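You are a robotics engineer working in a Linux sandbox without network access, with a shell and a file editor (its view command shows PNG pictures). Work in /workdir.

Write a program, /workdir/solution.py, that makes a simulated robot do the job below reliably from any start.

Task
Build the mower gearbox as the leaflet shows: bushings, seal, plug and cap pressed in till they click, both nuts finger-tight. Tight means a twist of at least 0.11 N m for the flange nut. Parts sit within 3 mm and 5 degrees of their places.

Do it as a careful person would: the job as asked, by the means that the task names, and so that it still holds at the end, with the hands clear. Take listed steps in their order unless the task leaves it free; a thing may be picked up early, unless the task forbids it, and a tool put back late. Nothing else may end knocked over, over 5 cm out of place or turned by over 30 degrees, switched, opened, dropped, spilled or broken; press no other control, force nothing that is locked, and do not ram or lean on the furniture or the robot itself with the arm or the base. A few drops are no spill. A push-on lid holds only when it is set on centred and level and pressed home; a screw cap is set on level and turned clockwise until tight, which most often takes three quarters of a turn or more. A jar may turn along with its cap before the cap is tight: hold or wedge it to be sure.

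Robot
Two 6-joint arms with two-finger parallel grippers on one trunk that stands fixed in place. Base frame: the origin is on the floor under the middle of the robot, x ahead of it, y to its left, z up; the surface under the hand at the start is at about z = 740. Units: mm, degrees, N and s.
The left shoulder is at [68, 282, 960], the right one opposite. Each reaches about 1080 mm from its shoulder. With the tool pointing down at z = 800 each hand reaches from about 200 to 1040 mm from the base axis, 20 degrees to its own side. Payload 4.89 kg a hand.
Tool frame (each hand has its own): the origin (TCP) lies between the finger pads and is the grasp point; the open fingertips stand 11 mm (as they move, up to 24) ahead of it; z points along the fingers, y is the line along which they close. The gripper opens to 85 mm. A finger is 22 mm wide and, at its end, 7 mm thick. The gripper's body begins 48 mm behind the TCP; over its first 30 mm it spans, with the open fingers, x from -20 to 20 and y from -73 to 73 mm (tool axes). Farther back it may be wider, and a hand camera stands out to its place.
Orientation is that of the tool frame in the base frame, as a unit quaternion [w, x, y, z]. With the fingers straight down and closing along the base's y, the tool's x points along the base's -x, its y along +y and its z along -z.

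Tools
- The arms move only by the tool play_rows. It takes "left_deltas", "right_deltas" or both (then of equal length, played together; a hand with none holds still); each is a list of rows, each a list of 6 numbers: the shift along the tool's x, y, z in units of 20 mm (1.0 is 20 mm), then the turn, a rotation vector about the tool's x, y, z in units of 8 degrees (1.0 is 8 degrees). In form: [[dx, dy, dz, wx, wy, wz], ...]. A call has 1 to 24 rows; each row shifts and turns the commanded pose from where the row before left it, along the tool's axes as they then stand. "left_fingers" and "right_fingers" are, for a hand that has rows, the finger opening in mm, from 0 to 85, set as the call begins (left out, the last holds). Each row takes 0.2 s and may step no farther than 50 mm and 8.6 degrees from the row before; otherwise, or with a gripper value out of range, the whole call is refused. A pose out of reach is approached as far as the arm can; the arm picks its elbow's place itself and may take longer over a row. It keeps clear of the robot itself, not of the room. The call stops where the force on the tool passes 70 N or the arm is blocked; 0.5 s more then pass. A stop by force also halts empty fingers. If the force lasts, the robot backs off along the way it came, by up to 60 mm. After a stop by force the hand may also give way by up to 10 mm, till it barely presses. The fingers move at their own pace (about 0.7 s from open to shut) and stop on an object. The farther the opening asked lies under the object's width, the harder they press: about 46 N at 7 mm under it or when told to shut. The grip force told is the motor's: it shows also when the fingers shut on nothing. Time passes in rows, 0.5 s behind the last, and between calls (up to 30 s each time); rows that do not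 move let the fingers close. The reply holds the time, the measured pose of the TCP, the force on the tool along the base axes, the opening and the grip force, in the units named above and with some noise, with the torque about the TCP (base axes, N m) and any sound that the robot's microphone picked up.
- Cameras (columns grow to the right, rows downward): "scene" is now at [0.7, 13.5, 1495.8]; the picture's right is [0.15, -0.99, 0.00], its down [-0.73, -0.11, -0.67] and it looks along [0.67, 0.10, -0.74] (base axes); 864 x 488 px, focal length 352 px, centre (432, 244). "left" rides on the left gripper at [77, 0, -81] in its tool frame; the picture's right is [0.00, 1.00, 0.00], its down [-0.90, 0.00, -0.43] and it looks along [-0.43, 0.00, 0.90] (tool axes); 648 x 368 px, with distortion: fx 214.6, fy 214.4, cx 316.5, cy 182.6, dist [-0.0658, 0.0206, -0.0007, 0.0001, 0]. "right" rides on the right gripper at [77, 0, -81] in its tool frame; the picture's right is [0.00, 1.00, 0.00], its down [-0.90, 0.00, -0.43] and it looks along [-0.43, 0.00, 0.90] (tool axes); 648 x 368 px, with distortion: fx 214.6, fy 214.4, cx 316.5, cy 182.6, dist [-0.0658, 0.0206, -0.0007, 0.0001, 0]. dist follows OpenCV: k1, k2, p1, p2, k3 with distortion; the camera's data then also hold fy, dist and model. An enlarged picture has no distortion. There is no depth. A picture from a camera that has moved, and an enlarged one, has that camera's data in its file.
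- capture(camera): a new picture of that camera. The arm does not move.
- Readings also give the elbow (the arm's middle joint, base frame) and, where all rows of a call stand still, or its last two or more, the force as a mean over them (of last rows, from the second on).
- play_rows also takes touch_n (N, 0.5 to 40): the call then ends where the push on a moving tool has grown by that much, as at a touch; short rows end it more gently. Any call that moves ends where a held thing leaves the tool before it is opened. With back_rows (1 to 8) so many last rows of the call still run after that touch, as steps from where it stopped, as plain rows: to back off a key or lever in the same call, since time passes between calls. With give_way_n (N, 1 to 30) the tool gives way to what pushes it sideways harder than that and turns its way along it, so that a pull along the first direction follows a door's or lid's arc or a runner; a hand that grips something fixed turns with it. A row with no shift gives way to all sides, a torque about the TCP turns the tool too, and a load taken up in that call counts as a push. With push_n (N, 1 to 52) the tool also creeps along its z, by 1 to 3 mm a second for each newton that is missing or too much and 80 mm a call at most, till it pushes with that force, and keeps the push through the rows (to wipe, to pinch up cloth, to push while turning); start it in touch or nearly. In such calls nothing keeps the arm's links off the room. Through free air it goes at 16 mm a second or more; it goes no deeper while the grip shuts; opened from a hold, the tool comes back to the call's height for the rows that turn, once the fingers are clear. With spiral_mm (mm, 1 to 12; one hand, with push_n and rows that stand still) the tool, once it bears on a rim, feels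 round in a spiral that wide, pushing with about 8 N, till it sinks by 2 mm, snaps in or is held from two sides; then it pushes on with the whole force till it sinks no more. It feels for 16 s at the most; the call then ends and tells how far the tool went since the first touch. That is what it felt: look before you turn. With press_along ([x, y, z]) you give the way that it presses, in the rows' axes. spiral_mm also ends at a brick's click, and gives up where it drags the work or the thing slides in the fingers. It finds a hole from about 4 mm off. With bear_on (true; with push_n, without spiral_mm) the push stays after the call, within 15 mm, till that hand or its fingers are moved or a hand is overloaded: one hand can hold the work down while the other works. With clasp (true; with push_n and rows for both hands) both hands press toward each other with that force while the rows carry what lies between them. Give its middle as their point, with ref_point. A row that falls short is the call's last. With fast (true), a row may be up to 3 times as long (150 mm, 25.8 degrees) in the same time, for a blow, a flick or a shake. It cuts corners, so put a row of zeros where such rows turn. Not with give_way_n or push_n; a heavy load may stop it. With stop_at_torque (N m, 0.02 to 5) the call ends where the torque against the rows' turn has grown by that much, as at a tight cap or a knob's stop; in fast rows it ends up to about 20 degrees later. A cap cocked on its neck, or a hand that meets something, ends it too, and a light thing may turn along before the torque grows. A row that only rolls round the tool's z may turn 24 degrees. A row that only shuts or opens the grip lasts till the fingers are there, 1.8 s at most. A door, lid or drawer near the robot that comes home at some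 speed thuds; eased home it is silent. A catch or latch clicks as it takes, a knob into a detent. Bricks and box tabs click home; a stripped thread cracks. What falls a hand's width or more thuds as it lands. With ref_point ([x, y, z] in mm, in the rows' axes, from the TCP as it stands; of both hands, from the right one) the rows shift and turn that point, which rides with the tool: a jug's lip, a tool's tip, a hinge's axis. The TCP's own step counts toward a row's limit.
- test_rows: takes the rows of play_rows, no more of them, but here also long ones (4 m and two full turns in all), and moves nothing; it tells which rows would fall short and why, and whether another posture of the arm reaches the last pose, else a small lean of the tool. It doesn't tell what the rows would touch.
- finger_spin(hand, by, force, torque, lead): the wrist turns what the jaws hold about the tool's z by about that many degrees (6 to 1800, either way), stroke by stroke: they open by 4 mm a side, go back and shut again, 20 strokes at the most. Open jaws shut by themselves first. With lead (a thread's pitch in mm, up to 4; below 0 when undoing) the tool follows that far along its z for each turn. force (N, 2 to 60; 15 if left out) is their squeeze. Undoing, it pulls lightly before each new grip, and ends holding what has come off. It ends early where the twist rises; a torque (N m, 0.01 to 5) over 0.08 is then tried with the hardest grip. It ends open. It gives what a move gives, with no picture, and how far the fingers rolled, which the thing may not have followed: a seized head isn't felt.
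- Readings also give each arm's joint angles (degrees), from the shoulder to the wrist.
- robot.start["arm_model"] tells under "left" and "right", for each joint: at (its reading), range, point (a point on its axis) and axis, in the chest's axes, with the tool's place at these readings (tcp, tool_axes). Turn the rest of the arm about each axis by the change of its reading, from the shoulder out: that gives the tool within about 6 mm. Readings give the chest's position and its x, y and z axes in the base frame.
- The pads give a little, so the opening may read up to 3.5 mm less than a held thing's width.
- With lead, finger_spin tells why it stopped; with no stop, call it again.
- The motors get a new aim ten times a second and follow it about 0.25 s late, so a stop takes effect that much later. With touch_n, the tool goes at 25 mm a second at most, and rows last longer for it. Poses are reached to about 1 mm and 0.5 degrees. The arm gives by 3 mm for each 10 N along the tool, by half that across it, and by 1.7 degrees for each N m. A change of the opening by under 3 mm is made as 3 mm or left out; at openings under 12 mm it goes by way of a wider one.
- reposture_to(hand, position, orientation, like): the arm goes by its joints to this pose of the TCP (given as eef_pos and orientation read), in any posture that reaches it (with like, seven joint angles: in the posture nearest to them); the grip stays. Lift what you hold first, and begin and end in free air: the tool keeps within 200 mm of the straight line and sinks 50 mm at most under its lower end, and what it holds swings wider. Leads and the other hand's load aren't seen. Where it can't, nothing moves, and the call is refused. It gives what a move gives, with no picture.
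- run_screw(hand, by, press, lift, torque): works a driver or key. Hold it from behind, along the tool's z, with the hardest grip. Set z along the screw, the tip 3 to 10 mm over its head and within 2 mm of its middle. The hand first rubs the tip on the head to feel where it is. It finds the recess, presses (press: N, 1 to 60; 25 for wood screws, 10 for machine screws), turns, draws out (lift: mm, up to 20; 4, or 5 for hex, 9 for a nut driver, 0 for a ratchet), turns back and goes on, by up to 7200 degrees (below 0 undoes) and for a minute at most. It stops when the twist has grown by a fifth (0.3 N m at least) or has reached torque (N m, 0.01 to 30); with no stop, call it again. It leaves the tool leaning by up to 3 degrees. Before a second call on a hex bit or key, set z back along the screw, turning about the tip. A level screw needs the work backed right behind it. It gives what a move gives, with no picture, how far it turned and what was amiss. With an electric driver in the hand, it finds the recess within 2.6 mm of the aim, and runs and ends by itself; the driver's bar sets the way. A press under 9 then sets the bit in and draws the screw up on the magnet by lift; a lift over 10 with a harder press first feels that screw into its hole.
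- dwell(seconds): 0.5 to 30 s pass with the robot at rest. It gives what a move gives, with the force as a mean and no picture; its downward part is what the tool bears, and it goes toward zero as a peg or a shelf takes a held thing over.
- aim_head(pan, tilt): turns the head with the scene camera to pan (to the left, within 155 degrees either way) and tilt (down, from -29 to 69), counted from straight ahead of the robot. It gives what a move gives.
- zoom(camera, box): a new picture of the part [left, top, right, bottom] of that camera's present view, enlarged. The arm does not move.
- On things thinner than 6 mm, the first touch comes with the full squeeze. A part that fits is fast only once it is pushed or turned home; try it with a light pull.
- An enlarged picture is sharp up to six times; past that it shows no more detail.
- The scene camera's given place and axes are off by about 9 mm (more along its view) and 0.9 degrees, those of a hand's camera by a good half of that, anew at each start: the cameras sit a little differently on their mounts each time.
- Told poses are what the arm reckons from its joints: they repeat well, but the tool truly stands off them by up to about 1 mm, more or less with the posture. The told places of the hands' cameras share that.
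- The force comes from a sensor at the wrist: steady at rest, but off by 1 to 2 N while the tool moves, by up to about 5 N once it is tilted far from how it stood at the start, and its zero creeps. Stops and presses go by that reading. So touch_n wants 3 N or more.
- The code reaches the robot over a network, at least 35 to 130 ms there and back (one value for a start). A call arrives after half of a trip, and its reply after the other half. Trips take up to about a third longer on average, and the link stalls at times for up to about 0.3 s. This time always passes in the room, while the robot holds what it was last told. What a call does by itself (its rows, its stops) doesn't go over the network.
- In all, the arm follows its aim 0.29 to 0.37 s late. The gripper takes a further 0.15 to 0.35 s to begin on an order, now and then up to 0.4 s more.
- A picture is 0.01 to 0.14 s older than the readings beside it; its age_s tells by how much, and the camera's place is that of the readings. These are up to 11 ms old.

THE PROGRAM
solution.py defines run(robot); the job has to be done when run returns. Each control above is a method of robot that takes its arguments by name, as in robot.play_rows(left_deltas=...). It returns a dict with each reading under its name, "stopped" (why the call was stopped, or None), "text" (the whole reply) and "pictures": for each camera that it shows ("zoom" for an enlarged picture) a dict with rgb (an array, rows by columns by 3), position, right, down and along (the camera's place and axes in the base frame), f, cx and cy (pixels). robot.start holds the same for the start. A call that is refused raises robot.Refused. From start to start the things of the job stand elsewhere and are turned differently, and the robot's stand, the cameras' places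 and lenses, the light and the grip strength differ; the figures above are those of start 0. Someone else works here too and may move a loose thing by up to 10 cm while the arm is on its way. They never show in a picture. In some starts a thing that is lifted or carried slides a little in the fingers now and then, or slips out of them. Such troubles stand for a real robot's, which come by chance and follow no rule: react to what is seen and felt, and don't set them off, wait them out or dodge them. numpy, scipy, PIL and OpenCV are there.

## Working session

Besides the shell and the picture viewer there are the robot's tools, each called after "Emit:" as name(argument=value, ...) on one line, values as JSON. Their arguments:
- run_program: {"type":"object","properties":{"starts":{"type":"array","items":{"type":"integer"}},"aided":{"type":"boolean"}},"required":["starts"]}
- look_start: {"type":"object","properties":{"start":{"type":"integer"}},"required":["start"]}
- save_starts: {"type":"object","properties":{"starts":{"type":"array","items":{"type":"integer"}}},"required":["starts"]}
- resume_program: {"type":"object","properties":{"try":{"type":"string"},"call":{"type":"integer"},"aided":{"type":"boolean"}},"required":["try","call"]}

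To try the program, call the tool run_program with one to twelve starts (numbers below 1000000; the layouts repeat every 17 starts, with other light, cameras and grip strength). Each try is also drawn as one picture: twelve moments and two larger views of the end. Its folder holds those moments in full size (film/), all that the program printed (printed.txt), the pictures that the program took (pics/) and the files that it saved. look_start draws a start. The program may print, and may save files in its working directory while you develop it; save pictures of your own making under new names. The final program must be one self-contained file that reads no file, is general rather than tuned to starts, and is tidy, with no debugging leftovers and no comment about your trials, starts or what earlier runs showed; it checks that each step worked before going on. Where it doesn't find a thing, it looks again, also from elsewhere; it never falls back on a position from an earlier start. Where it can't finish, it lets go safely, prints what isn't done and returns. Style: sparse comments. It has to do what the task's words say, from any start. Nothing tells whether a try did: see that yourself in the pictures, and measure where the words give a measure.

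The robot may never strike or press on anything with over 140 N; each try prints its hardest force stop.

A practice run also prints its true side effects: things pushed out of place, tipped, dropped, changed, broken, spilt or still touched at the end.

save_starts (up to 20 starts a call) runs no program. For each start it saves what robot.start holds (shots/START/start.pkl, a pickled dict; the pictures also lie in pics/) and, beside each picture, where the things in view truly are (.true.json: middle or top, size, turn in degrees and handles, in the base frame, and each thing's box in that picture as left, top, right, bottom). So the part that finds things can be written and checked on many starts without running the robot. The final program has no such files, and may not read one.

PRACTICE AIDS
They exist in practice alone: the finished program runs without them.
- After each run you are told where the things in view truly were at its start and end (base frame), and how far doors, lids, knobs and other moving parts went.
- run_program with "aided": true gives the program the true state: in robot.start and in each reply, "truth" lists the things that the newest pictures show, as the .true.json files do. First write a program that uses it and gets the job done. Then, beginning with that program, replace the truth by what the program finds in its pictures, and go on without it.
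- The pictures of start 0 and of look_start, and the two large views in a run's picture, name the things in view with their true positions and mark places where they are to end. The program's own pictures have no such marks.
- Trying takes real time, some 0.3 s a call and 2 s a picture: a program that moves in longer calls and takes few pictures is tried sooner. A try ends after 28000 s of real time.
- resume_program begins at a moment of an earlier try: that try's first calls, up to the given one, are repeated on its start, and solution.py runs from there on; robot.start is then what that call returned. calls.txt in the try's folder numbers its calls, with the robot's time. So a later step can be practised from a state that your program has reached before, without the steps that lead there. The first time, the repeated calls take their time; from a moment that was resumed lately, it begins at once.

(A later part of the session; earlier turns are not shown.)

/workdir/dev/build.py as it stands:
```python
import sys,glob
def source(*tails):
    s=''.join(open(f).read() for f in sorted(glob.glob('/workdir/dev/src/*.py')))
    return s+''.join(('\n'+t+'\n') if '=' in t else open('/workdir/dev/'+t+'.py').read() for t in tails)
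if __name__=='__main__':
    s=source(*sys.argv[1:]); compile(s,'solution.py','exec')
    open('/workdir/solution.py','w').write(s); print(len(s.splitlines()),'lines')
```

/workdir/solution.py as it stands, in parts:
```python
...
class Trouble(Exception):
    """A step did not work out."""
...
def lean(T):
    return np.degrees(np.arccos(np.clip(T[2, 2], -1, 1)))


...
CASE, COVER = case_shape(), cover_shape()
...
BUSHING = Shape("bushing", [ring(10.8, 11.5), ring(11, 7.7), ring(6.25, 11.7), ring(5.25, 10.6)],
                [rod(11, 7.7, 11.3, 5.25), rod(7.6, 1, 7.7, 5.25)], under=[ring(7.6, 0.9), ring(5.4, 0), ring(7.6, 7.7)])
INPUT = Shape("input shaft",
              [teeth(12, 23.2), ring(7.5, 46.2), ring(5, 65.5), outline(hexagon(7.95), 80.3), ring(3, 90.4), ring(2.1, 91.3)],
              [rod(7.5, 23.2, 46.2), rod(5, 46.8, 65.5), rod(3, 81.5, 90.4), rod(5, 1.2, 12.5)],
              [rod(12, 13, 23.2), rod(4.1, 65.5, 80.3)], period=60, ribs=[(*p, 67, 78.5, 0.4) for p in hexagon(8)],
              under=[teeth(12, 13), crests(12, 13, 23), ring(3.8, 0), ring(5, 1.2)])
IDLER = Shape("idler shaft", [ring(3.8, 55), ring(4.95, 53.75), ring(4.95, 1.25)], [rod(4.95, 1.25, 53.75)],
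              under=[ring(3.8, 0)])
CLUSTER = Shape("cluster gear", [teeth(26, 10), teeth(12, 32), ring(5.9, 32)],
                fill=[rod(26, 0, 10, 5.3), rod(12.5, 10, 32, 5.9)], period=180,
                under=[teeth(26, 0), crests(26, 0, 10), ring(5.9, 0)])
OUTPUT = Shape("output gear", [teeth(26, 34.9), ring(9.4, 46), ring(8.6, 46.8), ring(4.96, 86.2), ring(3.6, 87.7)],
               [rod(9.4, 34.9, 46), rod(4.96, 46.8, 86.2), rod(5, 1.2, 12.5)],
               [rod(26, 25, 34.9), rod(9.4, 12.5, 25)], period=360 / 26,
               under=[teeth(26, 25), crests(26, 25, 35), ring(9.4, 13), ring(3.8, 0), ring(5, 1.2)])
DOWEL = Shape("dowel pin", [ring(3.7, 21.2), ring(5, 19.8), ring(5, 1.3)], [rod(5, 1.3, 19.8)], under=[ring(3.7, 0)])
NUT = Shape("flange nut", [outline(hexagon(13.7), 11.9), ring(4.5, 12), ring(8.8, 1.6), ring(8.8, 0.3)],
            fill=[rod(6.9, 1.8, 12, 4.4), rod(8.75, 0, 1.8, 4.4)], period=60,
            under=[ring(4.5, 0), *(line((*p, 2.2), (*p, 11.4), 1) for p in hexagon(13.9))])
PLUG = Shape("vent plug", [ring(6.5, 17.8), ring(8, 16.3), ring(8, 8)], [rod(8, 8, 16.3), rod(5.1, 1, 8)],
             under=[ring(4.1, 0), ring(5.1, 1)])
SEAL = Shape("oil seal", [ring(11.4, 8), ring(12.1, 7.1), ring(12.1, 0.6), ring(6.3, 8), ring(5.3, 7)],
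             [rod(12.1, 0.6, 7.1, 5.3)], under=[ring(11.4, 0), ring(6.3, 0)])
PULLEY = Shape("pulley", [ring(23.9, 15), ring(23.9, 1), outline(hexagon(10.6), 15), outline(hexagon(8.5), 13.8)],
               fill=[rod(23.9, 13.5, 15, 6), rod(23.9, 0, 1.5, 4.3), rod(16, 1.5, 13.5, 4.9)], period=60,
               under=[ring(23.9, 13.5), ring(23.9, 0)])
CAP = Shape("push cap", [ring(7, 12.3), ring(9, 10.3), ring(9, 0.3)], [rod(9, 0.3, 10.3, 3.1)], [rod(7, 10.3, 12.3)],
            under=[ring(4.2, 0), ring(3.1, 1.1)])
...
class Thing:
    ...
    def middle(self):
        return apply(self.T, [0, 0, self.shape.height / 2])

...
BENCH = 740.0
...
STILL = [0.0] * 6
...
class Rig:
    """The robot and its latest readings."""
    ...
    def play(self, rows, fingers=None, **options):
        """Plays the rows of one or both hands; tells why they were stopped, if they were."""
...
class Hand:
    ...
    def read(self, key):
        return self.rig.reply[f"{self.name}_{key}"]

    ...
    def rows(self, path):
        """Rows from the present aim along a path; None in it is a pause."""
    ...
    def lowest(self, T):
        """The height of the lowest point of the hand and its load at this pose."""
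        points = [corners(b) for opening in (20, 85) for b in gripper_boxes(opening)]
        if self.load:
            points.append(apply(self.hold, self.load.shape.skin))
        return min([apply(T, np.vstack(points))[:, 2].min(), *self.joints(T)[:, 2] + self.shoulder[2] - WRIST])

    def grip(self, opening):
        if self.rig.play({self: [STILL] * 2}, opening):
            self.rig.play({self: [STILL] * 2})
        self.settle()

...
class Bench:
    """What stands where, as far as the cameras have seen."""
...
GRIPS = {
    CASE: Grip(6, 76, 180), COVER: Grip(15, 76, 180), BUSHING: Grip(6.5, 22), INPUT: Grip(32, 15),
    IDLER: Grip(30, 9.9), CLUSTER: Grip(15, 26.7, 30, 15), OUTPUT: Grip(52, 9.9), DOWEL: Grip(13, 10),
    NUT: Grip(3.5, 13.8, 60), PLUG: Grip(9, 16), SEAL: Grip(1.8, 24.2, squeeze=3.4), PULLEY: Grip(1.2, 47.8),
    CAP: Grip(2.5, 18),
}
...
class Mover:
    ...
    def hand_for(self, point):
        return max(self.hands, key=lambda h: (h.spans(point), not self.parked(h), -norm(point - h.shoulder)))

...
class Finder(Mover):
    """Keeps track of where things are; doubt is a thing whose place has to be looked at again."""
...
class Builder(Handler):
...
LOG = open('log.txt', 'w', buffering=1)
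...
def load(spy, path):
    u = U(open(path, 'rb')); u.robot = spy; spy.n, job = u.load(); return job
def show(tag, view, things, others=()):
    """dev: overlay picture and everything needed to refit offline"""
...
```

```bash
cd /workdir; grep "=== state" -A3 runs/019_start42/log.txt | grep -o "state [0-9-]* \|t=[0-9.]*" | tr '\n' ' ' | cut -c1-600; echo; cat > dev/tail_inject.py <<'E'

NAME = {CASE: 'gear case', COVER: 'gear cover', BUSHING: 'bronze bushing', INPUT: 'input shaft', IDLER: 'idler shaft', CLUSTER: 'cluster gear', OUTPUT: 'output gear', DOWEL: 'dowel pin', NUT: 'flange nut', PLUG: 'vent plug', SEAL: 'oil seal', PULLEY: 'drive pulley', CAP: 'push cap'}
def truths(job): t = job.rig.robot.truth or []; return t['things'] if isinstance(t, dict) else t
_examine = Finder.examine
def examine(job, thing):
    ok = _examine(job, thing)
    LOG.write(f"EXAM {thing.shape.name} {ok} lean={lean(thing.T):.0f} {thing.middle} true={[(t['centre'], t['tilt']) for t in truths(job) if t['name'] == NAME[thing.shape] and norm(thing.middle[:2] - t['centre'][:2]) < 60]}\n")
    return ok
Finder.examine = examine
_strays = Bench.strays
def strays(B, views, shapes, known):
    for v in views[:2] * (len(views) < 5): show('wide', v, [], known)
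    return _strays(B, views, shapes, known)
Bench.strays = strays
_recover = Builder.recover
def recover(job, looks):
    try: return _recover(job, looks)
    finally: LOG.write(f"TRUTH {[(t['name'], t['centre'], t['tilt']) for t in truths(job) if t.get('tilt', 0) > 4 and t['name'] in NAME.values()]}\n")
Builder.recover = recover
_go = Rig.go
INJ = dict(rng=None, n=0)
def go(rig, paths, fingers=None):
    hand = next((h for h in paths if h.load), None)
    if INJ['rng'] is None: INJ['rng'] = np.random.default_rng(int(abs(rig.robot.start['left_eef_pos'][0]) * 10) + SEED)
    rng = INJ['rng']
    if hand and len(paths) == 1 and hand.load.shape is not CASE and hand.grasp is GRIPS[hand.load.shape] and INJ['n'] < MOST:
        aim = hand.aim; rows = hand.rows([*paths[hand], None]); lifting = hand.lowest(aim) < BENCH + 40
        if len(rows) > 5 and rng.random() < CHANCE * (1 if lifting else 0.15) * WEIGHT.get(hand.load.shape, 1):
            k = int(rng.integers(1, min(len(rows) - 3, 14))); w = hand.opening; INJ['n'] += 1
            if not rig.play({hand: rows[:k]}):
                load, hand.load = hand.load, None
                rig.play({hand: (rows[k:k + 4] + [STILL] * 3)[:5]}, min(w + 14, 85)); hand.aim = hand.pose; hand.grip(max(hand.grasp.width - 10, 0)); hand.load = load
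                load.T = hand.pose @ hand.hold
                LOG.write(f"DROP {load.shape.name} at {load.middle}\n")
            raise Trouble('injected slip')
        hand.aim = aim
    _go(rig, paths, fingers)
Rig.go = go
Builder.tighten = lambda job, seat: job.hand_for(job.case.place).grip(30)
SEED, CHANCE, MOST, WEIGHT = 0, 0.25, 6, {BUSHING: 0.5, SEAL: 2, PULLEY: 1.5, CAP: 1.5, DOWEL: 0.7}
E
python3 dev/build.py devhooks tail_run tail_inject; python3 -c "import ast;ast.parse(open('/workdir/solution.py').read())"; cp -r dev/src dev/src_021
```

```text
state -1  state 0  t=123.3 t=9 state 1  t=153.2 t=12 state 2  t=184.4 t=14 state 3  t=218.4 t=14 state 4  t=244.4 t=10 state 5  t=266.6 t=3 state 6  t=293.6 t=2 state 7  t=320.3 t=6 state 8  t=341.7 t=5 state 9  t=364.9 t=11 state 10  t=450.1 t=24 state 11  t=675.6 t=12 state 12  t=910.3 t=8 state 13  t=938.8 t=8 state 14  t=968.2 t=5 state 15  t=995.3 t=7 

2155 lines
```

Emit:
run_program(starts=[51,52,53,54,55,56,57,58,59,60,61,62], aided=true)

```text
start 51: the program ran to its end; ended at 714 s after 404 calls; force stops 0; side effects: none; picture: runs/021_start51/film.png
truly, at the start (base frame, mm): gear case middle [576.0, 249.0, 775.0], turned -85.0 degrees; input shaft middle [821.0, 218.0, 786.0], turned -161.0 degrees; idler shaft middle [825.0, 365.0, 773.0], turned -90.0 degrees; cluster gear middle [756.0, -200.0, 756.0], turned 165.0 degrees; output gear middle [825.0, 307.0, 790.0], turned -90.0 degrees; dowel pin middle [826.0, 525.0, 750.0], turned 39.0 degrees; dowel pin middle [705.0, 334.0, 750.0], turned -40.0 degrees; gear cover middle [811.0, -14.0, 762.0], turned 115.0 degrees; drive pulley middle [659.0, 539.0, 747.0], turned -35.0 degrees; bronze bushing middle [676.0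, 283.0, 746.0], turned 116.0 degrees; bronze bushing middle [796.0, 163.0, 746.0], turned -30.0 degrees; bronze bushing middle [667.0, 409.0, 746.0], turned -155.0 degrees; flange nut middle [706.0, 196.0, 746.0], turned -11.0 degrees; flange nut middle [576.0, -153.0, 746.0], turned 65.0 degrees; oil seal middle [636.0, -36.0, 744.0], turned -114.0 degrees; vent plug middle [502.0, -55.0, 749.0], turned 111.0 degrees
truly, at the end (base frame, mm): gear case middle [575.0, 249.0, 775.0], turned -85.0 degrees; input shaft middle [571.0, 294.0, 789.0], turned 126.0 degrees; idler shaft middle [575.0, 257.0, 770.0], turned 110.0 degrees; cluster gear middle [575.0, 257.0, 772.0], turned -140.0 degrees; output gear middle [578.0, 219.0, 787.0], turned -169.0 degrees; dowel pin middle [540.0, 324.0, 764.0], turned 120.0 degrees; dowel pin middle [611.0, 174.0, 764.0], turned 124.0 degrees; gear cover middle [576.0, 249.0, 787.0], turned -84.0 degrees; drive pulley middle [571.0, 294.0, 816.0], turned 6.0 degrees; bronze bushing middle [571.0, 294.0, 750.0], turned 31.0 degrees; bronze bushing middle [578.0, 218.0, 750.0], turned -145.0 degrees; bronze bushing middle [575.0, 256.0, 750.0], turned 152.0 degrees; flange nut middle [596.0, 330.0, 810.0], turned 64.0 degrees; flange nut middle [555.0, 169.0, 810.0], turned 126.0 degrees; oil seal middle [579.0, 218.0, 813.0], turned -51.0 degrees; vent plug middle [575.0, 256.0, 810.0], turned 177.0 degrees
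The gearbox is built.
troubles: ['injected slip']

start 52: the program ran to its end; ended at 1324 s after 500 calls; force stops 0; side effects: none; picture: runs/021_start52/film.png
truly, at the start (base frame, mm): gear case middle [770.0, 197.0, 775.0], turned -8.0 degrees; input shaft middle [940.0, 239.0, 786.0], turned 115.0 degrees; idler shaft middle [875.0, 365.0, 773.0], turned -90.0 degrees; cluster gear middle [612.0, -50.0, 756.0], turned 87.0 degrees; output gear middle [918.0, 146.0, 784.0], turned 172.0 degrees; dowel pin middle [676.0, 434.0, 750.0], turned -66.0 degrees; dowel pin middle [873.0, 521.0, 750.0], turned 109.0 degrees; gear cover middle [831.0, -147.0, 762.0], turned -128.0 degrees; drive pulley middle [707.0, 342.0, 747.0], turned -56.0 degrees; bronze bushing middle [796.0, 508.0, 746.0], turned -159.0 degrees; bronze bushing middle [731.0, 74.0, 746.0], turned -107.0 degrees; bronze bushing middle [826.0, 116.0, 746.0], turned 75.0 degrees; flange nut middle [686.0, -255.0, 746.0], turned -176.0 degrees; flange nut middle [779.0, 28.0, 746.0], turned -4.0 degrees; oil seal middle [937.0, 66.0, 744.0], turned 156.0 degrees; vent plug middle [721.0, 116.0, 749.0], turned 81.0 degrees
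truly, at the end (base frame, mm): gear case middle [770.0, 197.0, 775.0], turned -8.0 degrees; input shaft middle [940.0, 239.0, 786.0], turned 115.0 degrees; idler shaft middle [875.0, 365.0, 773.0], turned -90.0 degrees; cluster gear middle [612.0, -50.0, 756.0], turned 87.0 degrees; output gear middle [918.0, 146.0, 784.0], turned 172.0 degrees; dowel pin middle [676.0, 434.0, 750.0], turned -66.0 degrees; dowel pin middle [873.0, 521.0, 750.0], turned 109.0 degrees; gear cover middle [831.0, -147.0, 762.0], turned -128.0 degrees; drive pulley middle [707.0, 342.0, 747.0], turned -56.0 degrees; bronze bushing middle [763.0, 198.0, 750.0], turned 148.0 degrees; bronze bushing middle [725.0, 203.0, 750.0], turned -70.0 degrees; bronze bushing middle [812.0, 169.0, 758.0], turned 134.0 degrees; flange nut middle [686.0, -255.0, 746.0], turned -176.0 degrees; flange nut middle [779.0, 28.0, 746.0], turned -4.0 degrees; oil seal middle [937.0, 66.0, 744.0], turned 156.0 degrees; vent plug middle [721.0, 116.0, 749.0], turned 81.0 degrees
Stopped 2 the bushing cannot be stood up
troubles: ['injected slip', 'the bushing cannot be stood up', 'the bushing cannot be stood up', 'the bushing cannot be stood up', 'the bushing cannot be stood up', 'the bushing cannot be stood up', 'the bushing cannot be stood up', 'the bushing cannot be stood up', 'the bushing cannot be stood up', 'the bushing cannot be stood up']

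start 53: the program ran to its end; ended at 936 s after 503 calls; force stops 0; side effects: none; picture: runs/021_start53/film.png
truly, at the start (base frame, mm): gear case middle [855.0, -20.0, 775.0], turned -97.0 degrees; input shaft middle [550.0, 166.0, 786.0], turned -18.0 degrees; idler shaft middle [875.0, 215.0, 773.0], turned -90.0 degrees; cluster gear middle [670.0, -135.0, 756.0], turned 32.0 degrees; output gear middle [680.0, 117.0, 784.0], turned 129.0 degrees; dowel pin middle [722.0, 213.0, 750.0], turned 7.0 degrees; dowel pin middle [773.0, 138.0, 750.0], turned -45.0 degrees; gear cover middle [823.0, -266.0, 762.0], turned 90.0 degrees; drive pulley middle [792.0, 363.0, 747.0], turned 113.0 degrees; bronze bushing middle [937.0, 218.0, 746.0], turned -78.0 degrees; bronze bushing middle [522.0, 54.0, 746.0], turned 39.0 degrees; bronze bushing middle [985.0, 271.0, 746.0], turned -138.0 degrees; flange nut middle [550.0, -288.0, 746.0], turned -126.0 degrees; flange nut middle [684.0, -274.0, 746.0], turned 21.0 degrees; oil seal middle [604.0, -209.0, 744.0], turned -17.0 degrees; vent plug middle [666.0, -1.0, 749.0], turned -105.0 degrees
truly, at the end (base frame, mm): gear case middle [595.0, -8.0, 775.0], turned -97.0 degrees; input shaft middle [600.0, 37.0, 789.0], turned -96.0 degrees; idler shaft middle [596.0, -2.0, 770.0], turned 173.0 degrees; cluster gear middle [596.0, -2.0, 772.0], turned 97.0 degrees; output gear middle [592.0, -39.0, 787.0], turned 50.0 degrees; dowel pin middle [576.0, 72.0, 764.0], turned -88.0 degrees; dowel pin middle [614.0, -89.0, 764.0], turned 48.0 degrees; gear cover middle [595.0, -8.0, 787.0], turned -96.0 degrees; drive pulley middle [600.0, 37.0, 817.0], turned -95.0 degrees; bronze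 bushing middle [596.0, -1.0, 750.0], turned -128.0 degrees; bronze bushing middle [600.0, 36.0, 750.0], turned -28.0 degrees; bronze bushing middle [591.0, -39.0, 750.0], turned 169.0 degrees; flange nut middle [558.0, -83.0, 810.0], turned -67.0 degrees; flange nut middle [632.0, 66.0, 810.0], turned 114.0 degrees; oil seal middle [592.0, -39.0, 813.0], turned 51.0 degrees; vent plug middle [596.0, -1.0, 810.0], turned -22.0 degrees
The gearbox is built.
troubles: ['injected slip', 'injected slip', 'injected slip', 'injected slip']

start 54: the program ran to its end; ended at 787 s after 498 calls; force stops 0; side effects: none; picture: runs/021_start54/film.png
truly, at the start (base frame, mm): gear case middle [608.0, 101.0, 775.0], turned -3.0 degrees; input shaft middle [907.0, 491.0, 786.0], turned -28.0 degrees; idler shaft middle [875.0, 365.0, 773.0], turned -90.0 degrees; cluster gear middle [738.0, -52.0, 756.0], turned -171.0 degrees; output gear middle [798.0, 82.0, 784.0], turned 149.0 degrees; dowel pin middle [865.0, 242.0, 750.0], turned -105.0 degrees; dowel pin middle [925.0, 87.0, 750.0], turned -58.0 degrees; gear cover middle [840.0, -126.0, 762.0], turned 81.0 degrees; drive pulley middle [734.0, 296.0, 747.0], turned 45.0 degrees; bronze bushing middle [654.0, 448.0, 746.0], turned 37.0 degrees; bronze bushing middle [728.0, 179.0, 746.0], turned -73.0 degrees; bronze bushing middle [734.0, 435.0, 746.0], turned -145.0 degrees; flange nut middle [877.0, 102.0, 746.0], turned 69.0 degrees; flange nut middle [671.0, -131.0, 746.0], turned -66.0 degrees; oil seal middle [859.0, 179.0, 744.0], turned -130.0 degrees; vent plug middle [742.0, -215.0, 749.0], turned -38.0 degrees
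truly, at the end (base frame, mm): gear case middle [609.0, 101.0, 775.0], turned -3.0 degrees; input shaft middle [564.0, 103.0, 789.0], turned -48.0 degrees; idler shaft middle [602.0, 101.0, 770.0], turned -93.0 degrees; cluster gear middle [602.0, 101.0, 772.0], turned 170.0 degrees; output gear middle [640.0, 99.0, 787.0], turned 111.0 degrees; dowel pin middle [688.0, 125.0, 764.0], turned -32.0 degrees; dowel pin middle [529.0, 77.0, 764.0], turned -61.0 degrees; gear cover middle [680.0, -49.0, 763.0], turned 9.0 degrees; drive pulley middle [734.0, 296.0, 747.0], turned 45.0 degrees; bronze bushing middle [602.0, 101.0, 750.0], turned 18.0 degrees; bronze bushing middle [564.0, 103.0, 750.0], turned -60.0 degrees; bronze bushing middle [640.0, 99.0, 750.0], turned -164.0 degrees; flange nut middle [877.0, 102.0, 746.0], turned 69.0 degrees; flange nut middle [661.0, -127.0, 746.0], turned -68.0 degrees; oil seal middle [859.0, 179.0, 744.0], turned -130.0 degrees; vent plug middle [742.0, -215.0, 749.0], turned -38.0 degrees
Stopped 9 injected slip
troubles: ['the dowel pin is not where it was', 'injected slip', 'the cover is not where it was', 'the cover is not where it was', 'the cover is not where it was', 'the cover is not where it was', 'the cover is not where it was', 'the cover is not where it was', 'the cover is not where it was', 'the cover is not where it was']

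start 55: the program ran to its end; ended at 1937 s after 746 calls; force stops 0; side effects: none; picture: runs/021_start55/film.png
truly, at the start (base frame, mm): gear case middle [688.0, -42.0, 775.0], turned -95.0 degrees; input shaft middle [783.0, 91.0, 786.0], turned 67.0 degrees; idler shaft middle [825.0, 215.0, 773.0], turned -90.0 degrees; cluster gear middle [545.0, 53.0, 756.0], turned 60.0 degrees; output gear middle [889.0, 314.0, 784.0], turned -116.0 degrees; dowel pin middle [877.0, 22.0, 750.0], turned -85.0 degrees; dowel pin middle [792.0, -42.0, 750.0], turned -143.0 degrees; gear cover middle [670.0, -353.0, 762.0], turned -102.0 degrees; drive pulley middle [793.0, 12.0, 747.0], turned -172.0 degrees; bronze bushing middle [648.0, 119.0, 746.0], turned 153.0 degrees; bronze bushing middle [618.0, 210.0, 746.0], turned 87.0 degrees; bronze bushing middle [542.0, -88.0, 746.0], turned -150.0 degrees; flange nut middle [766.0, -365.0, 746.0], turned -119.0 degrees; flange nut middle [465.0, -27.0, 746.0], turned -2.0 degrees; oil seal middle [776.0, -81.0, 744.0], turned 21.0 degrees; vent plug middle [633.0, -165.0, 749.0], turned -179.0 degrees
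truly, at the end (base frame, mm): gear case middle [689.0, -43.0, 775.0], turned -95.0 degrees; input shaft middle [693.0, 2.0, 789.0], turned -170.0 degrees; idler shaft middle [690.0, -36.0, 770.0], turned 174.0 degrees; cluster gear middle [689.0, -35.0, 772.0], turned -19.0 degrees; output gear middle [687.0, -74.0, 787.0], turned 147.0 degrees; dowel pin middle [668.0, 37.0, 764.0], turned -134.0 degrees; dowel pin middle [710.0, -123.0, 764.0], turned -149.0 degrees; gear cover middle [689.0, -43.0, 787.0], turned -95.0 degrees; drive pulley middle [793.0, 12.0, 747.0], turned -172.0 degrees; bronze bushing middle [690.0, -36.0, 750.0], turned 72.0 degrees; bronze bushing middle [686.0, -74.0, 750.0], turned 8.0 degrees; bronze bushing middle [693.0, 2.0, 750.0], turned -98.0 degrees; flange nut middle [655.0, -118.0, 810.0], turned -124.0 degrees; flange nut middle [724.0, 32.0, 810.0], turned 56.0 degrees; oil seal middle [776.0, -81.0, 744.0], turned 21.0 degrees; vent plug middle [633.0, -156.0, 748.0], turned 155.0 degrees
Stopped 12 the vent plug is not where it was
troubles: ['injected slip', 'injected slip', 'the input shaft is not where it was', 'injected slip', 'injected slip', 'injected slip', 'the vent plug is not where it was', 'the vent plug is not where it was', 'the vent plug is not where it was', 'the vent plug is not where it was']

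start 56: the program ran to its end; ended at 1893 s after 822 calls; force stops 0; side effects: none; picture: runs/021_start56/film.png
truly, at the start (base frame, mm): gear case middle [695.0, 50.0, 775.0], turned -90.0 degrees; input shaft middle [657.0, 339.0, 786.0], turned -38.0 degrees; idler shaft middle [825.0, 265.0, 773.0], turned -90.0 degrees; cluster gear middle [616.0, -88.0, 756.0], turned -162.0 degrees; output gear middle [781.0, 129.0, 784.0], turned 178.0 degrees; dowel pin middle [674.0, 168.0, 750.0], turned -67.0 degrees; gear cover middle [503.0, 14.0, 762.0], turned -79.0 degrees; drive pulley middle [573.0, 177.0, 747.0], turned 168.0 degrees; bronze bushing middle [876.0, 96.0, 746.0], turned 54.0 degrees; bronze bushing middle [780.0, 18.0, 746.0], turned -168.0 degrees; bronze bushing middle [544.0, 387.0, 746.0], turned -39.0 degrees; flange nut middle [615.0, 82.0, 746.0], turned 50.0 degrees; flange nut middle [790.0, -163.0, 746.0], turned 18.0 degrees; oil seal middle [760.0, -315.0, 744.0], turned 148.0 degrees; vent plug middle [463.0, -219.0, 749.0], turned -122.0 degrees; push cap middle [661.0, 271.0, 746.0], turned 167.0 degrees
truly, at the end (base frame, mm): gear case middle [696.0, 50.0, 775.0], turned -90.0 degrees; input shaft middle [697.0, 95.0, 789.0], turned -29.0 degrees; idler shaft middle [696.0, 57.0, 770.0], turned -177.0 degrees; cluster gear middle [696.0, 56.0, 772.0], turned -106.0 degrees; output gear middle [696.0, 19.0, 787.0], turned -42.0 degrees; dowel pin middle [724.0, -28.0, 764.0], turned 21.0 degrees; dowel pin middle [672.0, 99.0, 757.0], turned -31.0 degrees; gear cover middle [503.0, 14.0, 762.0], turned -79.0 degrees; drive pulley middle [573.0, 177.0, 747.0], turned 168.0 degrees; bronze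 bushing middle [696.0, 57.0, 750.0], turned -20.0 degrees; bronze bushing middle [696.0, 95.0, 750.0], turned 115.0 degrees; bronze bushing middle [696.0, 19.0, 750.0], turned -145.0 degrees; flange nut middle [615.0, 82.0, 746.0], turned 50.0 degrees; flange nut middle [790.0, -163.0, 746.0], turned 18.0 degrees; oil seal middle [760.0, -315.0, 744.0], turned 148.0 degrees; vent plug middle [463.0, -219.0, 749.0], turned -122.0 degrees
Stopped 8 the dowel pin was not found
troubles: ['injected slip', 'the cluster gear did not go in', 'injected slip', 'the dowel pin cannot be stood up', 'the dowel pin was not found', 'the dowel pin cannot be stood up', 'the dowel pin cannot be stood up', 'the dowel pin is not where it was', 'the dowel pin was not found', 'the dowel pin cannot be stood up']

start 57: the program ran to its end; ended at 1296 s after 671 calls; force stops 0; side effects: none; picture: runs/021_start57/film.png
truly, at the start (base frame, mm): gear case middle [425.0, 143.0, 775.0], turned 116.0 degrees; input shaft middle [787.0, 340.0, 786.0], turned -35.0 degrees; idler shaft middle [725.0, 315.0, 773.0], turned -90.0 degrees; cluster gear middle [761.0, -154.0, 756.0], turned 12.0 degrees; output gear middle [595.0, 113.0, 784.0], turned -121.0 degrees; dowel pin middle [591.0, 485.0, 750.0], turned 9.0 degrees; dowel pin middle [582.0, 250.0, 750.0], turned -167.0 degrees; gear cover middle [479.0, -206.0, 762.0], turned 54.0 degrees; drive pulley middle [467.0, 341.0, 747.0], turned -43.0 degrees; bronze bushing middle [552.0, 484.0, 746.0], turned -125.0 degrees; bronze bushing middle [638.0, -35.0, 746.0], turned 142.0 degrees; bronze bushing middle [682.0, 121.0, 746.0], turned -14.0 degrees; flange nut middle [626.0, 19.0, 746.0], turned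 -15.0 degrees; flange nut middle [567.0, -1.0, 746.0], turned -144.0 degrees; oil seal middle [637.0, 137.0, 744.0], turned 88.0 degrees; vent plug middle [685.0, 162.0, 749.0], turned -4.0 degrees
truly, at the end (base frame, mm): gear case middle [425.0, 143.0, 775.0], turned 116.0 degrees; input shaft middle [444.0, 103.0, 789.0], turned -110.0 degrees; idler shaft middle [428.0, 137.0, 770.0], turned -155.0 degrees; cluster gear middle [428.0, 136.0, 772.0], turned 95.0 degrees; output gear middle [411.0, 171.0, 787.0], turned -165.0 degrees; dowel pin middle [484.0, 85.0, 765.0], turned -100.0 degrees; dowel pin middle [366.0, 201.0, 764.0], turned 128.0 degrees; gear cover middle [425.0, 143.0, 787.0], turned 116.0 degrees; drive pulley middle [444.0, 103.0, 817.0], turned -110.0 degrees; bronze bushing middle [411.0, 171.0, 750.0], turned 6.0 degrees; bronze bushing middle [428.0, 137.0, 750.0], turned -157.0 degrees; bronze bushing middle [444.0, 103.0, 750.0], turned -18.0 degrees; flange nut middle [416.0, 226.0, 810.0], turned -34.0 degrees; flange nut middle [434.0, 61.0, 810.0], turned -34.0 degrees; oil seal middle [411.0, 171.0, 813.0], turned 39.0 degrees; vent plug middle [428.0, 137.0, 810.0], turned 121.0 degrees
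The gearbox is built.
troubles: ['injected slip', 'the bushing is not where it was', 'injected slip', 'injected slip', 'injected slip', 'injected slip', 'injected slip', 'a move ended early: stopped in row 8 (left hand): the held thi']

start 58: the program ran to its end; ended at 1098 s after 543 calls; force stops 0; side effects: none; picture: runs/021_start58/film.png
truly, at the start (base frame, mm): gear case middle [637.0, 73.0, 775.0], turned -95.0 degrees; input shaft middle [795.0, 498.0, 786.0], turned -50.0 degrees; idler shaft middle [775.0, 315.0, 773.0], turned -90.0 degrees; cluster gear middle [501.0, 56.0, 756.0], turned 168.0 degrees; output gear middle [530.0, 241.0, 784.0], turned 3.0 degrees; dowel pin middle [739.0, 75.0, 750.0], turned -166.0 degrees; dowel pin middle [604.0, 303.0, 750.0], turned 33.0 degrees; gear cover middle [806.0, -241.0, 762.0], turned -174.0 degrees; drive pulley middle [618.0, 453.0, 747.0], turned 128.0 degrees; bronze bushing middle [754.0, 179.0, 746.0], turned -12.0 degrees; bronze bushing middle [764.0, 38.0, 746.0], turned 135.0 degrees; bronze bushing middle [548.0, 152.0, 746.0], turned -175.0 degrees; flange nut middle [621.0, -99.0, 746.0], turned -122.0 degrees; flange nut middle [660.0, -285.0, 746.0], turned -83.0 degrees; oil seal middle [574.0, -71.0, 744.0], turned -106.0 degrees; push cap middle [826.0, 204.0, 746.0], turned -109.0 degrees
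truly, at the end (base frame, mm): gear case middle [638.0, 73.0, 775.0], turned -96.0 degrees; input shaft middle [643.0, 118.0, 789.0], turned -172.0 degrees; idler shaft middle [639.0, 80.0, 770.0], turned 173.0 degrees; cluster gear middle [639.0, 80.0, 772.0], turned 105.0 degrees; output gear middle [635.0, 42.0, 787.0], turned -92.0 degrees; dowel pin middle [658.0, -8.0, 764.0], turned 127.0 degrees; dowel pin middle [619.0, 153.0, 764.0], turned -62.0 degrees; gear cover middle [638.0, 73.0, 787.0], turned -96.0 degrees; drive pulley middle [642.0, 118.0, 817.0], turned 8.0 degrees; bronze bushing middle [635.0, 42.0, 750.0], turned -153.0 degrees; bronze bushing middle [639.0, 80.0, 750.0], turned 38.0 degrees; bronze bushing middle [643.0, 118.0, 750.0], turned 4.0 degrees; flange nut middle [675.0, 147.0, 810.0], turned -7.0 degrees; flange nut middle [602.0, -2.0, 810.0], turned -6.0 degrees; oil seal middle [635.0, 42.0, 813.0], turned -36.0 degrees; vent plug middle [639.0, 80.0, 810.0], turned -44.0 degrees
The gearbox is built.
troubles: ['injected slip', 'a move ended early: stopped in row 16 (left hand): the held th', 'a move ended early: stopped in row 11 (left hand): the held th', 'injected slip', 'injected slip']

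start 59: the program ran to its end; ended at 1237 s after 614 calls; force stops 0; side effects: none; picture: runs/021_start59/film.png
truly, at the start (base frame, mm): gear case middle [865.0, 212.0, 775.0], turned -3.0 degrees; input shaft middle [990.0, 301.0, 786.0], turned 70.0 degrees; idler shaft middle [925.0, 365.0, 773.0], turned -90.0 degrees; cluster gear middle [784.0, 112.0, 756.0], turned -63.0 degrees; output gear middle [671.0, 326.0, 784.0], turned -137.0 degrees; dowel pin middle [828.0, 275.0, 750.0], turned -83.0 degrees; dowel pin middle [775.0, 341.0, 750.0], turned -102.0 degrees; gear cover middle [917.0, -4.0, 762.0], turned -96.0 degrees; drive pulley middle [758.0, 447.0, 747.0], turned -140.0 degrees; bronze bushing middle [807.0, 30.0, 746.0], turned -25.0 degrees; bronze bushing middle [586.0, 437.0, 746.0], turned -74.0 degrees; flange nut middle [662.0, 256.0, 746.0], turned -133.0 degrees; flange nut middle [674.0, -106.0, 746.0], turned 90.0 degrees; oil seal middle [628.0, 22.0, 744.0], turned 7.0 degrees; vent plug middle [857.0, 140.0, 749.0], turned -32.0 degrees; push cap middle [738.0, 317.0, 746.0], turned 21.0 degrees
truly, at the end (base frame, mm): gear case middle [654.0, 184.0, 775.0], turned -3.0 degrees; input shaft middle [609.0, 186.0, 789.0], turned 147.0 degrees; idler shaft middle [646.0, 184.0, 771.0], turned 38.0 degrees; cluster gear middle [677.0, 177.0, 772.0], turned 165.0 degrees; output gear middle [671.0, 326.0, 784.0], turned -137.0 degrees; dowel pin middle [828.0, 275.0, 750.0], turned -83.0 degrees; dowel pin middle [775.0, 341.0, 750.0], turned -102.0 degrees; gear cover middle [917.0, -4.0, 762.0], turned -96.0 degrees; drive pulley middle [758.0, 447.0, 747.0], turned -140.0 degrees; bronze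 bushing middle [609.0, 186.0, 750.0], turned -13.0 degrees; bronze bushing middle [647.0, 184.0, 750.0], turned -92.0 degrees; flange nut middle [662.0, 256.0, 746.0], turned -133.0 degrees; flange nut middle [674.0, -106.0, 746.0], turned 90.0 degrees; oil seal middle [628.0, 22.0, 744.0], turned 7.0 degrees; vent plug middle [857.0, 140.0, 749.0], turned -32.0 degrees; push cap middle [738.0, 317.0, 746.0], turned 21.0 degrees
Stopped 5 the cluster gear was not found
troubles: ['injected slip', 'injected slip', 'injected slip', 'the cluster gear was not found', 'the cluster gear was not found', 'the cluster gear was not found', 'the cluster gear was not found', 'the cluster gear was not found', 'the cluster gear was not found', 'the cluster gear was not found']

start 60: the program ran to its end; ended at 1163 s after 610 calls; force stops 0; side effects: none; picture: runs/021_start60/film.png
truly, at the start (base frame, mm): gear case middle [700.0, -37.0, 775.0], turned 116.0 degrees; input shaft middle [733.0, 362.0, 786.0], turned 27.0 degrees; idler shaft middle [725.0, 215.0, 773.0], turned -90.0 degrees; cluster gear middle [492.0, -186.0, 756.0], turned -159.0 degrees; output gear middle [429.0, 90.0, 784.0], turned 149.0 degrees; dowel pin middle [790.0, 284.0, 750.0], turned -52.0 degrees; dowel pin middle [520.0, 155.0, 750.0], turned 166.0 degrees; gear cover middle [693.0, -240.0, 762.0], turned 30.0 degrees; drive pulley middle [589.0, 124.0, 747.0], turned 17.0 degrees; bronze bushing middle [533.0, -12.0, 746.0], turned -156.0 degrees; bronze bushing middle [444.0, -48.0, 746.0], turned 89.0 degrees; bronze bushing middle [436.0, 359.0, 746.0], turned 152.0 degrees; flange nut middle [551.0, 61.0, 746.0], turned 50.0 degrees; flange nut middle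 [579.0, 21.0, 746.0], turned -32.0 degrees; oil seal middle [458.0, -276.0, 744.0], turned 148.0 degrees; vent plug middle [733.0, -377.0, 749.0], turned 169.0 degrees
truly, at the end (base frame, mm): gear case middle [700.0, -36.0, 775.0], turned 116.0 degrees; input shaft middle [720.0, -77.0, 789.0], turned -34.0 degrees; idler shaft middle [703.0, -43.0, 770.0], turned -151.0 degrees; output gear middle [687.0, -8.0, 787.0], turned 110.0 degrees; dowel pin middle [759.0, -94.0, 764.0], turned -116.0 degrees; dowel pin middle [641.0, 22.0, 764.0], turned 117.0 degrees; gear cover middle [700.0, -36.0, 786.0], turned 116.0 degrees; drive pulley middle [589.0, 124.0, 747.0], turned 17.0 degrees; bronze bushing middle [720.0, -77.0, 750.0], turned 170.0 degrees; flange nut middle [691.0, 46.0, 810.0], turned -34.0 degrees; flange nut middle [709.0, -119.0, 810.0], turned -94.0 degrees; oil seal middle [458.0, -276.0, 744.0], turned 148.0 degrees; vent plug middle [303.0, -79.0, 748.0], turned -12.0 degrees; push cap middle [560.0, -121.0, 746.0], turned 39.0 degrees; clogged filter middle [590.0, -560.0, 763.0], turned -90.0 degrees; pivot nut middle [560.0, 450.0, 748.0], turned -90.0 degrees
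Stopped 12 the vent plug was not found
troubles: ['injected slip', 'the cluster gear did not go in', 'injected slip', "a move ended early: ['left']", "a move ended early: ['left']", 'the vent plug was not found', 'the vent plug was not found', 'the vent plug was not found', 'the vent plug was not found', 'the vent plug was not found']

start 61: the program ran to its end; ended at 800 s after 419 calls; force stops 0; side effects: none; picture: runs/021_start61/film.png
truly, at the start (base frame, mm): gear case middle [914.0, 2.0, 775.0], turned -111.0 degrees; input shaft middle [1060.0, 240.0, 786.0], turned -44.0 degrees; idler shaft middle [925.0, 215.0, 773.0], turned -90.0 degrees; cluster gear middle [625.0, -152.0, 756.0], turned -123.0 degrees; output gear middle [749.0, 175.0, 784.0], turned -32.0 degrees; dowel pin middle [825.0, -58.0, 750.0], turned 78.0 degrees; dowel pin middle [659.0, 215.0, 750.0], turned -67.0 degrees; gear cover middle [619.0, -342.0, 762.0], turned 174.0 degrees; drive pulley middle [962.0, 374.0, 747.0], turned -163.0 degrees; bronze bushing middle [699.0, -50.0, 746.0], turned 139.0 degrees; bronze bushing middle [783.0, 93.0, 746.0], turned 3.0 degrees; bronze bushing middle [743.0, 326.0, 746.0], turned 144.0 degrees; flange nut middle [731.0, -196.0, 746.0], turned 81.0 degrees; flange nut middle [939.0, -148.0, 746.0], turned -36.0 degrees; oil seal middle [765.0, 11.0, 744.0], turned 110.0 degrees; vent plug middle [805.0, -307.0, 749.0], turned -53.0 degrees
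truly, at the end (base frame, mm): gear case middle [642.0, 50.0, 775.0], turned -111.0 degrees; input shaft middle [658.0, 92.0, 789.0], turned 9.0 degrees; idler shaft middle [645.0, 57.0, 770.0], turned 159.0 degrees; cluster gear middle [645.0, 56.0, 772.0], turned -69.0 degrees; output gear middle [631.0, 21.0, 787.0], turned -130.0 degrees; dowel pin middle [689.0, 52.0, 750.0], turned 151.0 degrees; dowel pin middle [641.0, -33.0, 764.0], turned -178.0 degrees; gear cover middle [619.0, -342.0, 762.0], turned 174.0 degrees; drive pulley middle [962.0, 374.0, 747.0], turned -163.0 degrees; bronze bushing middle [658.0, 92.0, 750.0], turned -166.0 degrees; bronze bushing middle [645.0, 56.0, 750.0], turned -49.0 degrees; bronze bushing middle [631.0, 21.0, 750.0], turned 31.0 degrees; flange nut middle [731.0, -196.0, 746.0], turned 81.0 degrees; flange nut middle [939.0, -148.0, 746.0], turned -36.0 degrees; oil seal middle [765.0, 11.0, 744.0], turned 110.0 degrees; vent plug middle [805.0, -307.0, 749.0], turned -53.0 degrees
Stopped 8 the dowel pin cannot be got at
troubles: ['injected slip', 'the dowel pin cannot be got at', 'the dowel pin cannot be got at', 'the dowel pin cannot be got at', 'the dowel pin cannot be got at', 'the dowel pin cannot be got at', 'the dowel pin cannot be got at', 'the dowel pin cannot be got at', 'the dowel pin cannot be got at', 'the dowel pin cannot be got at']

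start 62: the program ran to its end; ended at 1471 s after 745 calls; force stops 0; side effects: none; picture: runs/021_start62/film.png
truly, at the start (base frame, mm): gear case middle [527.0, 94.0, 775.0], turned -69.0 degrees; input shaft middle [817.0, 90.0, 786.0], turned 171.0 degrees; idler shaft middle [775.0, 265.0, 773.0], turned -90.0 degrees; cluster gear middle [470.0, -231.0, 756.0], turned -22.0 degrees; output gear middle [685.0, 50.0, 784.0], turned -129.0 degrees; dowel pin middle [775.0, 105.0, 750.0], turned -24.0 degrees; dowel pin middle [535.0, 249.0, 750.0], turned 114.0 degrees; gear cover middle [698.0, -168.0, 762.0], turned -5.0 degrees; drive pulley middle [517.0, 311.0, 747.0], turned 115.0 degrees; bronze bushing middle [648.0, 182.0, 746.0], turned 1.0 degrees; bronze bushing middle [579.0, 432.0, 746.0], turned 151.0 degrees; bronze bushing middle [625.0, 233.0, 746.0], turned -157.0 degrees; flange nut middle [479.0, -157.0, 746.0], turned 51.0 degrees; flange nut middle [595.0, -261.0, 746.0], turned -152.0 degrees; oil seal middle [824.0, -4.0, 744.0], turned 15.0 degrees; vent plug middle [825.0, -120.0, 749.0], turned -145.0 degrees
truly, at the end (base frame, mm): gear case middle [528.0, 94.0, 775.0], turned -69.0 degrees; input shaft middle [512.0, 136.0, 789.0], turned 110.0 degrees; idler shaft middle [526.0, 100.0, 770.0], turned -161.0 degrees; cluster gear middle [526.0, 100.0, 772.0], turned 56.0 degrees; output gear middle [539.0, 65.0, 787.0], turned -58.0 degrees; dowel pin middle [475.0, 157.0, 764.0], turned -79.0 degrees; dowel pin middle [582.0, 31.0, 764.0], turned 57.0 degrees; gear cover middle [529.0, 94.0, 787.0], turned -69.0 degrees; drive pulley middle [513.0, 136.0, 817.0], turned 171.0 degrees;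 bronze bushing middle [512.0, 136.0, 750.0], turned 16.0 degrees; bronze bushing middle [539.0, 65.0, 750.0], turned 66.0 degrees; bronze bushing middle [526.0, 100.0, 750.0], turned 178.0 degrees; flange nut middle [527.0, 176.0, 810.0], turned 140.0 degrees; flange nut middle [529.0, 11.0, 810.0], turned -39.0 degrees; oil seal middle [540.0, 65.0, 813.0], turned 110.0 degrees; vent plug middle [526.0, 100.0, 810.0], turned -99.0 degrees
The gearbox is built.
troubles: ['injected slip', 'the bushing is not where it was', 'the bushing is not where it was', 'the bushing is not where it was', 'the bushing is not where it was', 'the bushing is not where it was', 'injected slip', 'injected slip', 'injected slip', 'injected slip']
```

```bash
cd /workdir; for s in 51 52 53 54 55 56 57 58 59 60 61 62; do echo "== $s: $(grep -c 'dropped' runs/021_start$s/log.txt) drops: $(grep 'dropped' runs/021_start$s/log.txt | awk '{printf "%s ", $2}')"; done; f() { grep -E "DROP|dropped|TRUTH|EXAM|TROUBLE|pinch|put down|=== state|gone|large" runs/021_start$1/log.txt | sed -e 's/np.float[0-9]*(\([-0-9]*\.[0-9]\)[0-9e-]*)/\1/g' | cut -c1-200; }; f 52 | sed -n 3,22p; echo; f 54 | tail -32
```

```text
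== 51: 1 drops: dowel 
== 52: 1 drops: bushing 
== 53: 4 drops: dowel pulley pulley pulley 
== 54: 2 drops: cover cover 
== 55: 5 drops: bushing input flange flange vent 
== 56: 2 drops: input dowel 
== 57: 7 drops: bushing bushing bushing cover flange vent pulley 
== 58: 5 drops: bushing bushing bushing dowel oil 
== 59: 3 drops: input idler cluster 
== 60: 2 drops: idler vent 
== 61: 1 drops: dowel 
== 62: 6 drops: bushing input dowel vent vent pulley 
DROP bushing at [806.97 186.11 864.14]
      TROUBLE injected slip
      dropped bushing [806.99 186.09 858.29]
EXAM bushing True lean=0 [812.52 168.67 758.2 ] true=[([812.0, 169.0, 758.0], 0)]
TRUTH []
      TROUBLE the bushing cannot be stood up
EXAM bushing False lean=67 [912.47 686.29 749.99] true=[]
EXAM bushing True lean=0 [812.33 168.33 758.35] true=[([812.0, 169.0, 758.0], 0)]
TRUTH []
      TROUBLE the bushing cannot be stood up
EXAM bushing True lean=0 [812.19 168.38 758.8 ] true=[([812.0, 169.0, 758.0], 0)]
TRUTH []
      TROUBLE the bushing cannot be stood up
EXAM bushing True lean=0 [812.52 168.69 757.72] true=[([812.0, 169.0, 758.0], 0)]
TRUTH []
      TROUBLE the bushing cannot be stood up
EXAM bushing True lean=0 [812.18 168.52 758.31] true=[([812.0, 169.0, 758.0], 0)]
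TRUTH []
      TROUBLE the bushing cannot be stood up
EXAM bushing False lean=0 [770.   599.4  746.45] true=[]

      gone cover [734.22 -81.89 740.63]
      large 0.87 [732.19 -81.74 740.63] 40.89
TRUTH []
      TROUBLE the cover is not where it was
      gone cover [733.92 -81.85 740.57]
      large 0.92 [733.5  -82.44 740.57] 40.09
TRUTH []
      TROUBLE the cover is not where it was
      gone cover [734.05 -82.01 740.58]
      large 0.88 [732.63 -82.64 740.58] 39.50
TRUTH []
      TROUBLE the cover is not where it was
      gone cover [733.92 -82.09 740.59]
      large 0.85 [732.83 -82.03 740.59] 40.83
TRUTH []
      TROUBLE the cover is not where it was
      gone cover [734.11 -81.99 740.59]
      large 0.86 [732.12 -81.73 740.59] 40.91
TRUTH []
      TROUBLE the cover is not where it was
      gone cover [733.99 -82.12 740.61]
      large 0.88 [732.63 -82.99 740.61] 39.66
TRUTH []
DROP cover at [634.66 -35.17 881.  ]
      TROUBLE injected slip
      dropped cover [634.68 -35.28 858.5 ]
      gone cover [634.66 -35.17 740.5 ]
      large 0.93 [670.16 -51.64 740.5 ] 14.90
TRUTH []
DROP cover at [646.43 -40.46 880.51]
      TROUBLE injected slip
      put down cover [690.  -32.  740.5] 0.00 0.16
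```

```bash
cd /workdir; cat > dev/ev.sh <<'E'
#!/bin/bash
grep -E "DROP|dropped|TRUTH \[\(|EXAM|TROUBLE|pinch|put down|=== state|gone|large|plan |second|inspect [a-z]|examine [a-z]|stock" $1/log.txt | sed -e 's/np.float[0-9]*(\([-0-9]*\.[0-9]\)[0-9e-]*)/\1/g' -e 's/, every=0, phase=0//; s/, squeeze=10//' | cut -c1-${2:-190}
E
chmod +x dev/ev.sh; dev/ev.sh runs/021_start54 | awk '/state 9/{p=1} p' | head -16; echo; dev/ev.sh runs/021_start55 | awk '/state 12/{p=1} p' | head -34; grep -n "view" runs/021_start55/log.txt | tail -5
```

```text
=== state 9 at call 252
      plan cover right 7.35 80.54 0 85 [ 840.02 -126.61  740.  ]
      inspect cover 0.93 [ 0.09 -0.05  0.52] 0
      second 0.84 [-0.01  0.23  0.03]
      view 80 second
DROP cover at [709.83 -68.36 881.12]
      TROUBLE injected slip
      dropped cover [709.89 -68.35 858.62]
      gone cover [709.83 -68.36 740.5 ]
      large 0.87 [732.88 -82.71 740.5 ] 39.75
      stock [] of 0
      plan cover right 11.00 39.75 0 85 [732.88 -82.71 740.5 ]
      inspect cover 0.74 [1.06 0.82 0.11] 0
      second 0.34 [-0.39 -0.47  0.  ]
      view 83 second
      TROUBLE the cover is not where it was

=== state 12 at call 494
      plan vent plug right 13.52 45.00 0 34 [ 633.   -165.79  739.61]
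      inspect vent plug 0.95 [0.2  0.96 0.61] 0.00
      second 0.78 [-0.13  0.11  0.13]
      view 143 second
DROP vent plug at [ 642.86 -139.34  867.21]
      TROUBLE injected slip
      dropped vent plug [ 642.84 -139.31  858.31]
      examine vent plug 0.64 0.92 0.24 68.00 [ 633.81 -156.91  748.  ] 740.25
EXAM vent plug True lean=68 [ 633.81 -156.91  747.8 ] true=[([633.0, -156.0, 748.0], 68)]
      stock [('vent plug', [629.0, -164.0, 744.0])] of 1
TRUTH [('vent plug', [633.0, -156.0, 748.0], 68)]
      pinch vent plug right 0.24 8.00 Grip(tip=12.9, width=16.0, x=-0.4, y=1.9) 32.00 2.72
      second 0.00 [0. 0. 0.]
      view 149 second
      TROUBLE the vent plug is not where it was
      examine vent plug 0.61 0.88 0.24 68.00 [ 633.59 -157.06  748.51] 740.75
EXAM vent plug True lean=68 [ 633.59 -157.06  748.31] true=[([633.0, -156.0, 748.0], 68)]
      stock [('vent plug', [629.0, -164.0, 745.0])] of 1
TRUTH [('vent plug', [633.0, -156.0, 748.0], 68)]
      pinch vent plug right -2.41 8.00 Grip(tip=12.1, width=16.0, x=-1.0, y=0.0) 32.00 2.44
      second 0.00 [0. 0. 0.]
      view 152 second
      TROUBLE the vent plug is not where it was
      examine vent plug 0.62 0.88 0.23 68.00 [ 633.68 -156.89  748.05] 740.29
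EXAM vent plug True lean=68 [ 633.68 -156.89  747.85] true=[([633.0, -156.0, 748.0], 68)]
      stock [('vent plug', [629.0, -164.0, 745.0])] of 1
TRUTH [('vent plug', [633.0, -156.0, 748.0], 68)]
      pinch vent plug right -3.65 8.00 Grip(tip=12.1, width=16.0, x=-1.3, y=1.1) 32.00 2.44
      second 0.00 [0. 0. 0.]
      view 157 second
      TROUBLE the vent plug is not where it was
      examine vent plug 0.59 0.85 0.16 68.00 [ 633.86 -156.95  747.74] 739.98
EXAM vent plug True lean=68 [ 633.86 -156.95  747.54] true=[([633.0, -156.0, 748.0], 68)]
1284:      view 185 wide
1285:      view 186 wide
1309:      view 187 examine
1310:      view 188 examine
1318:      view 189 second
```

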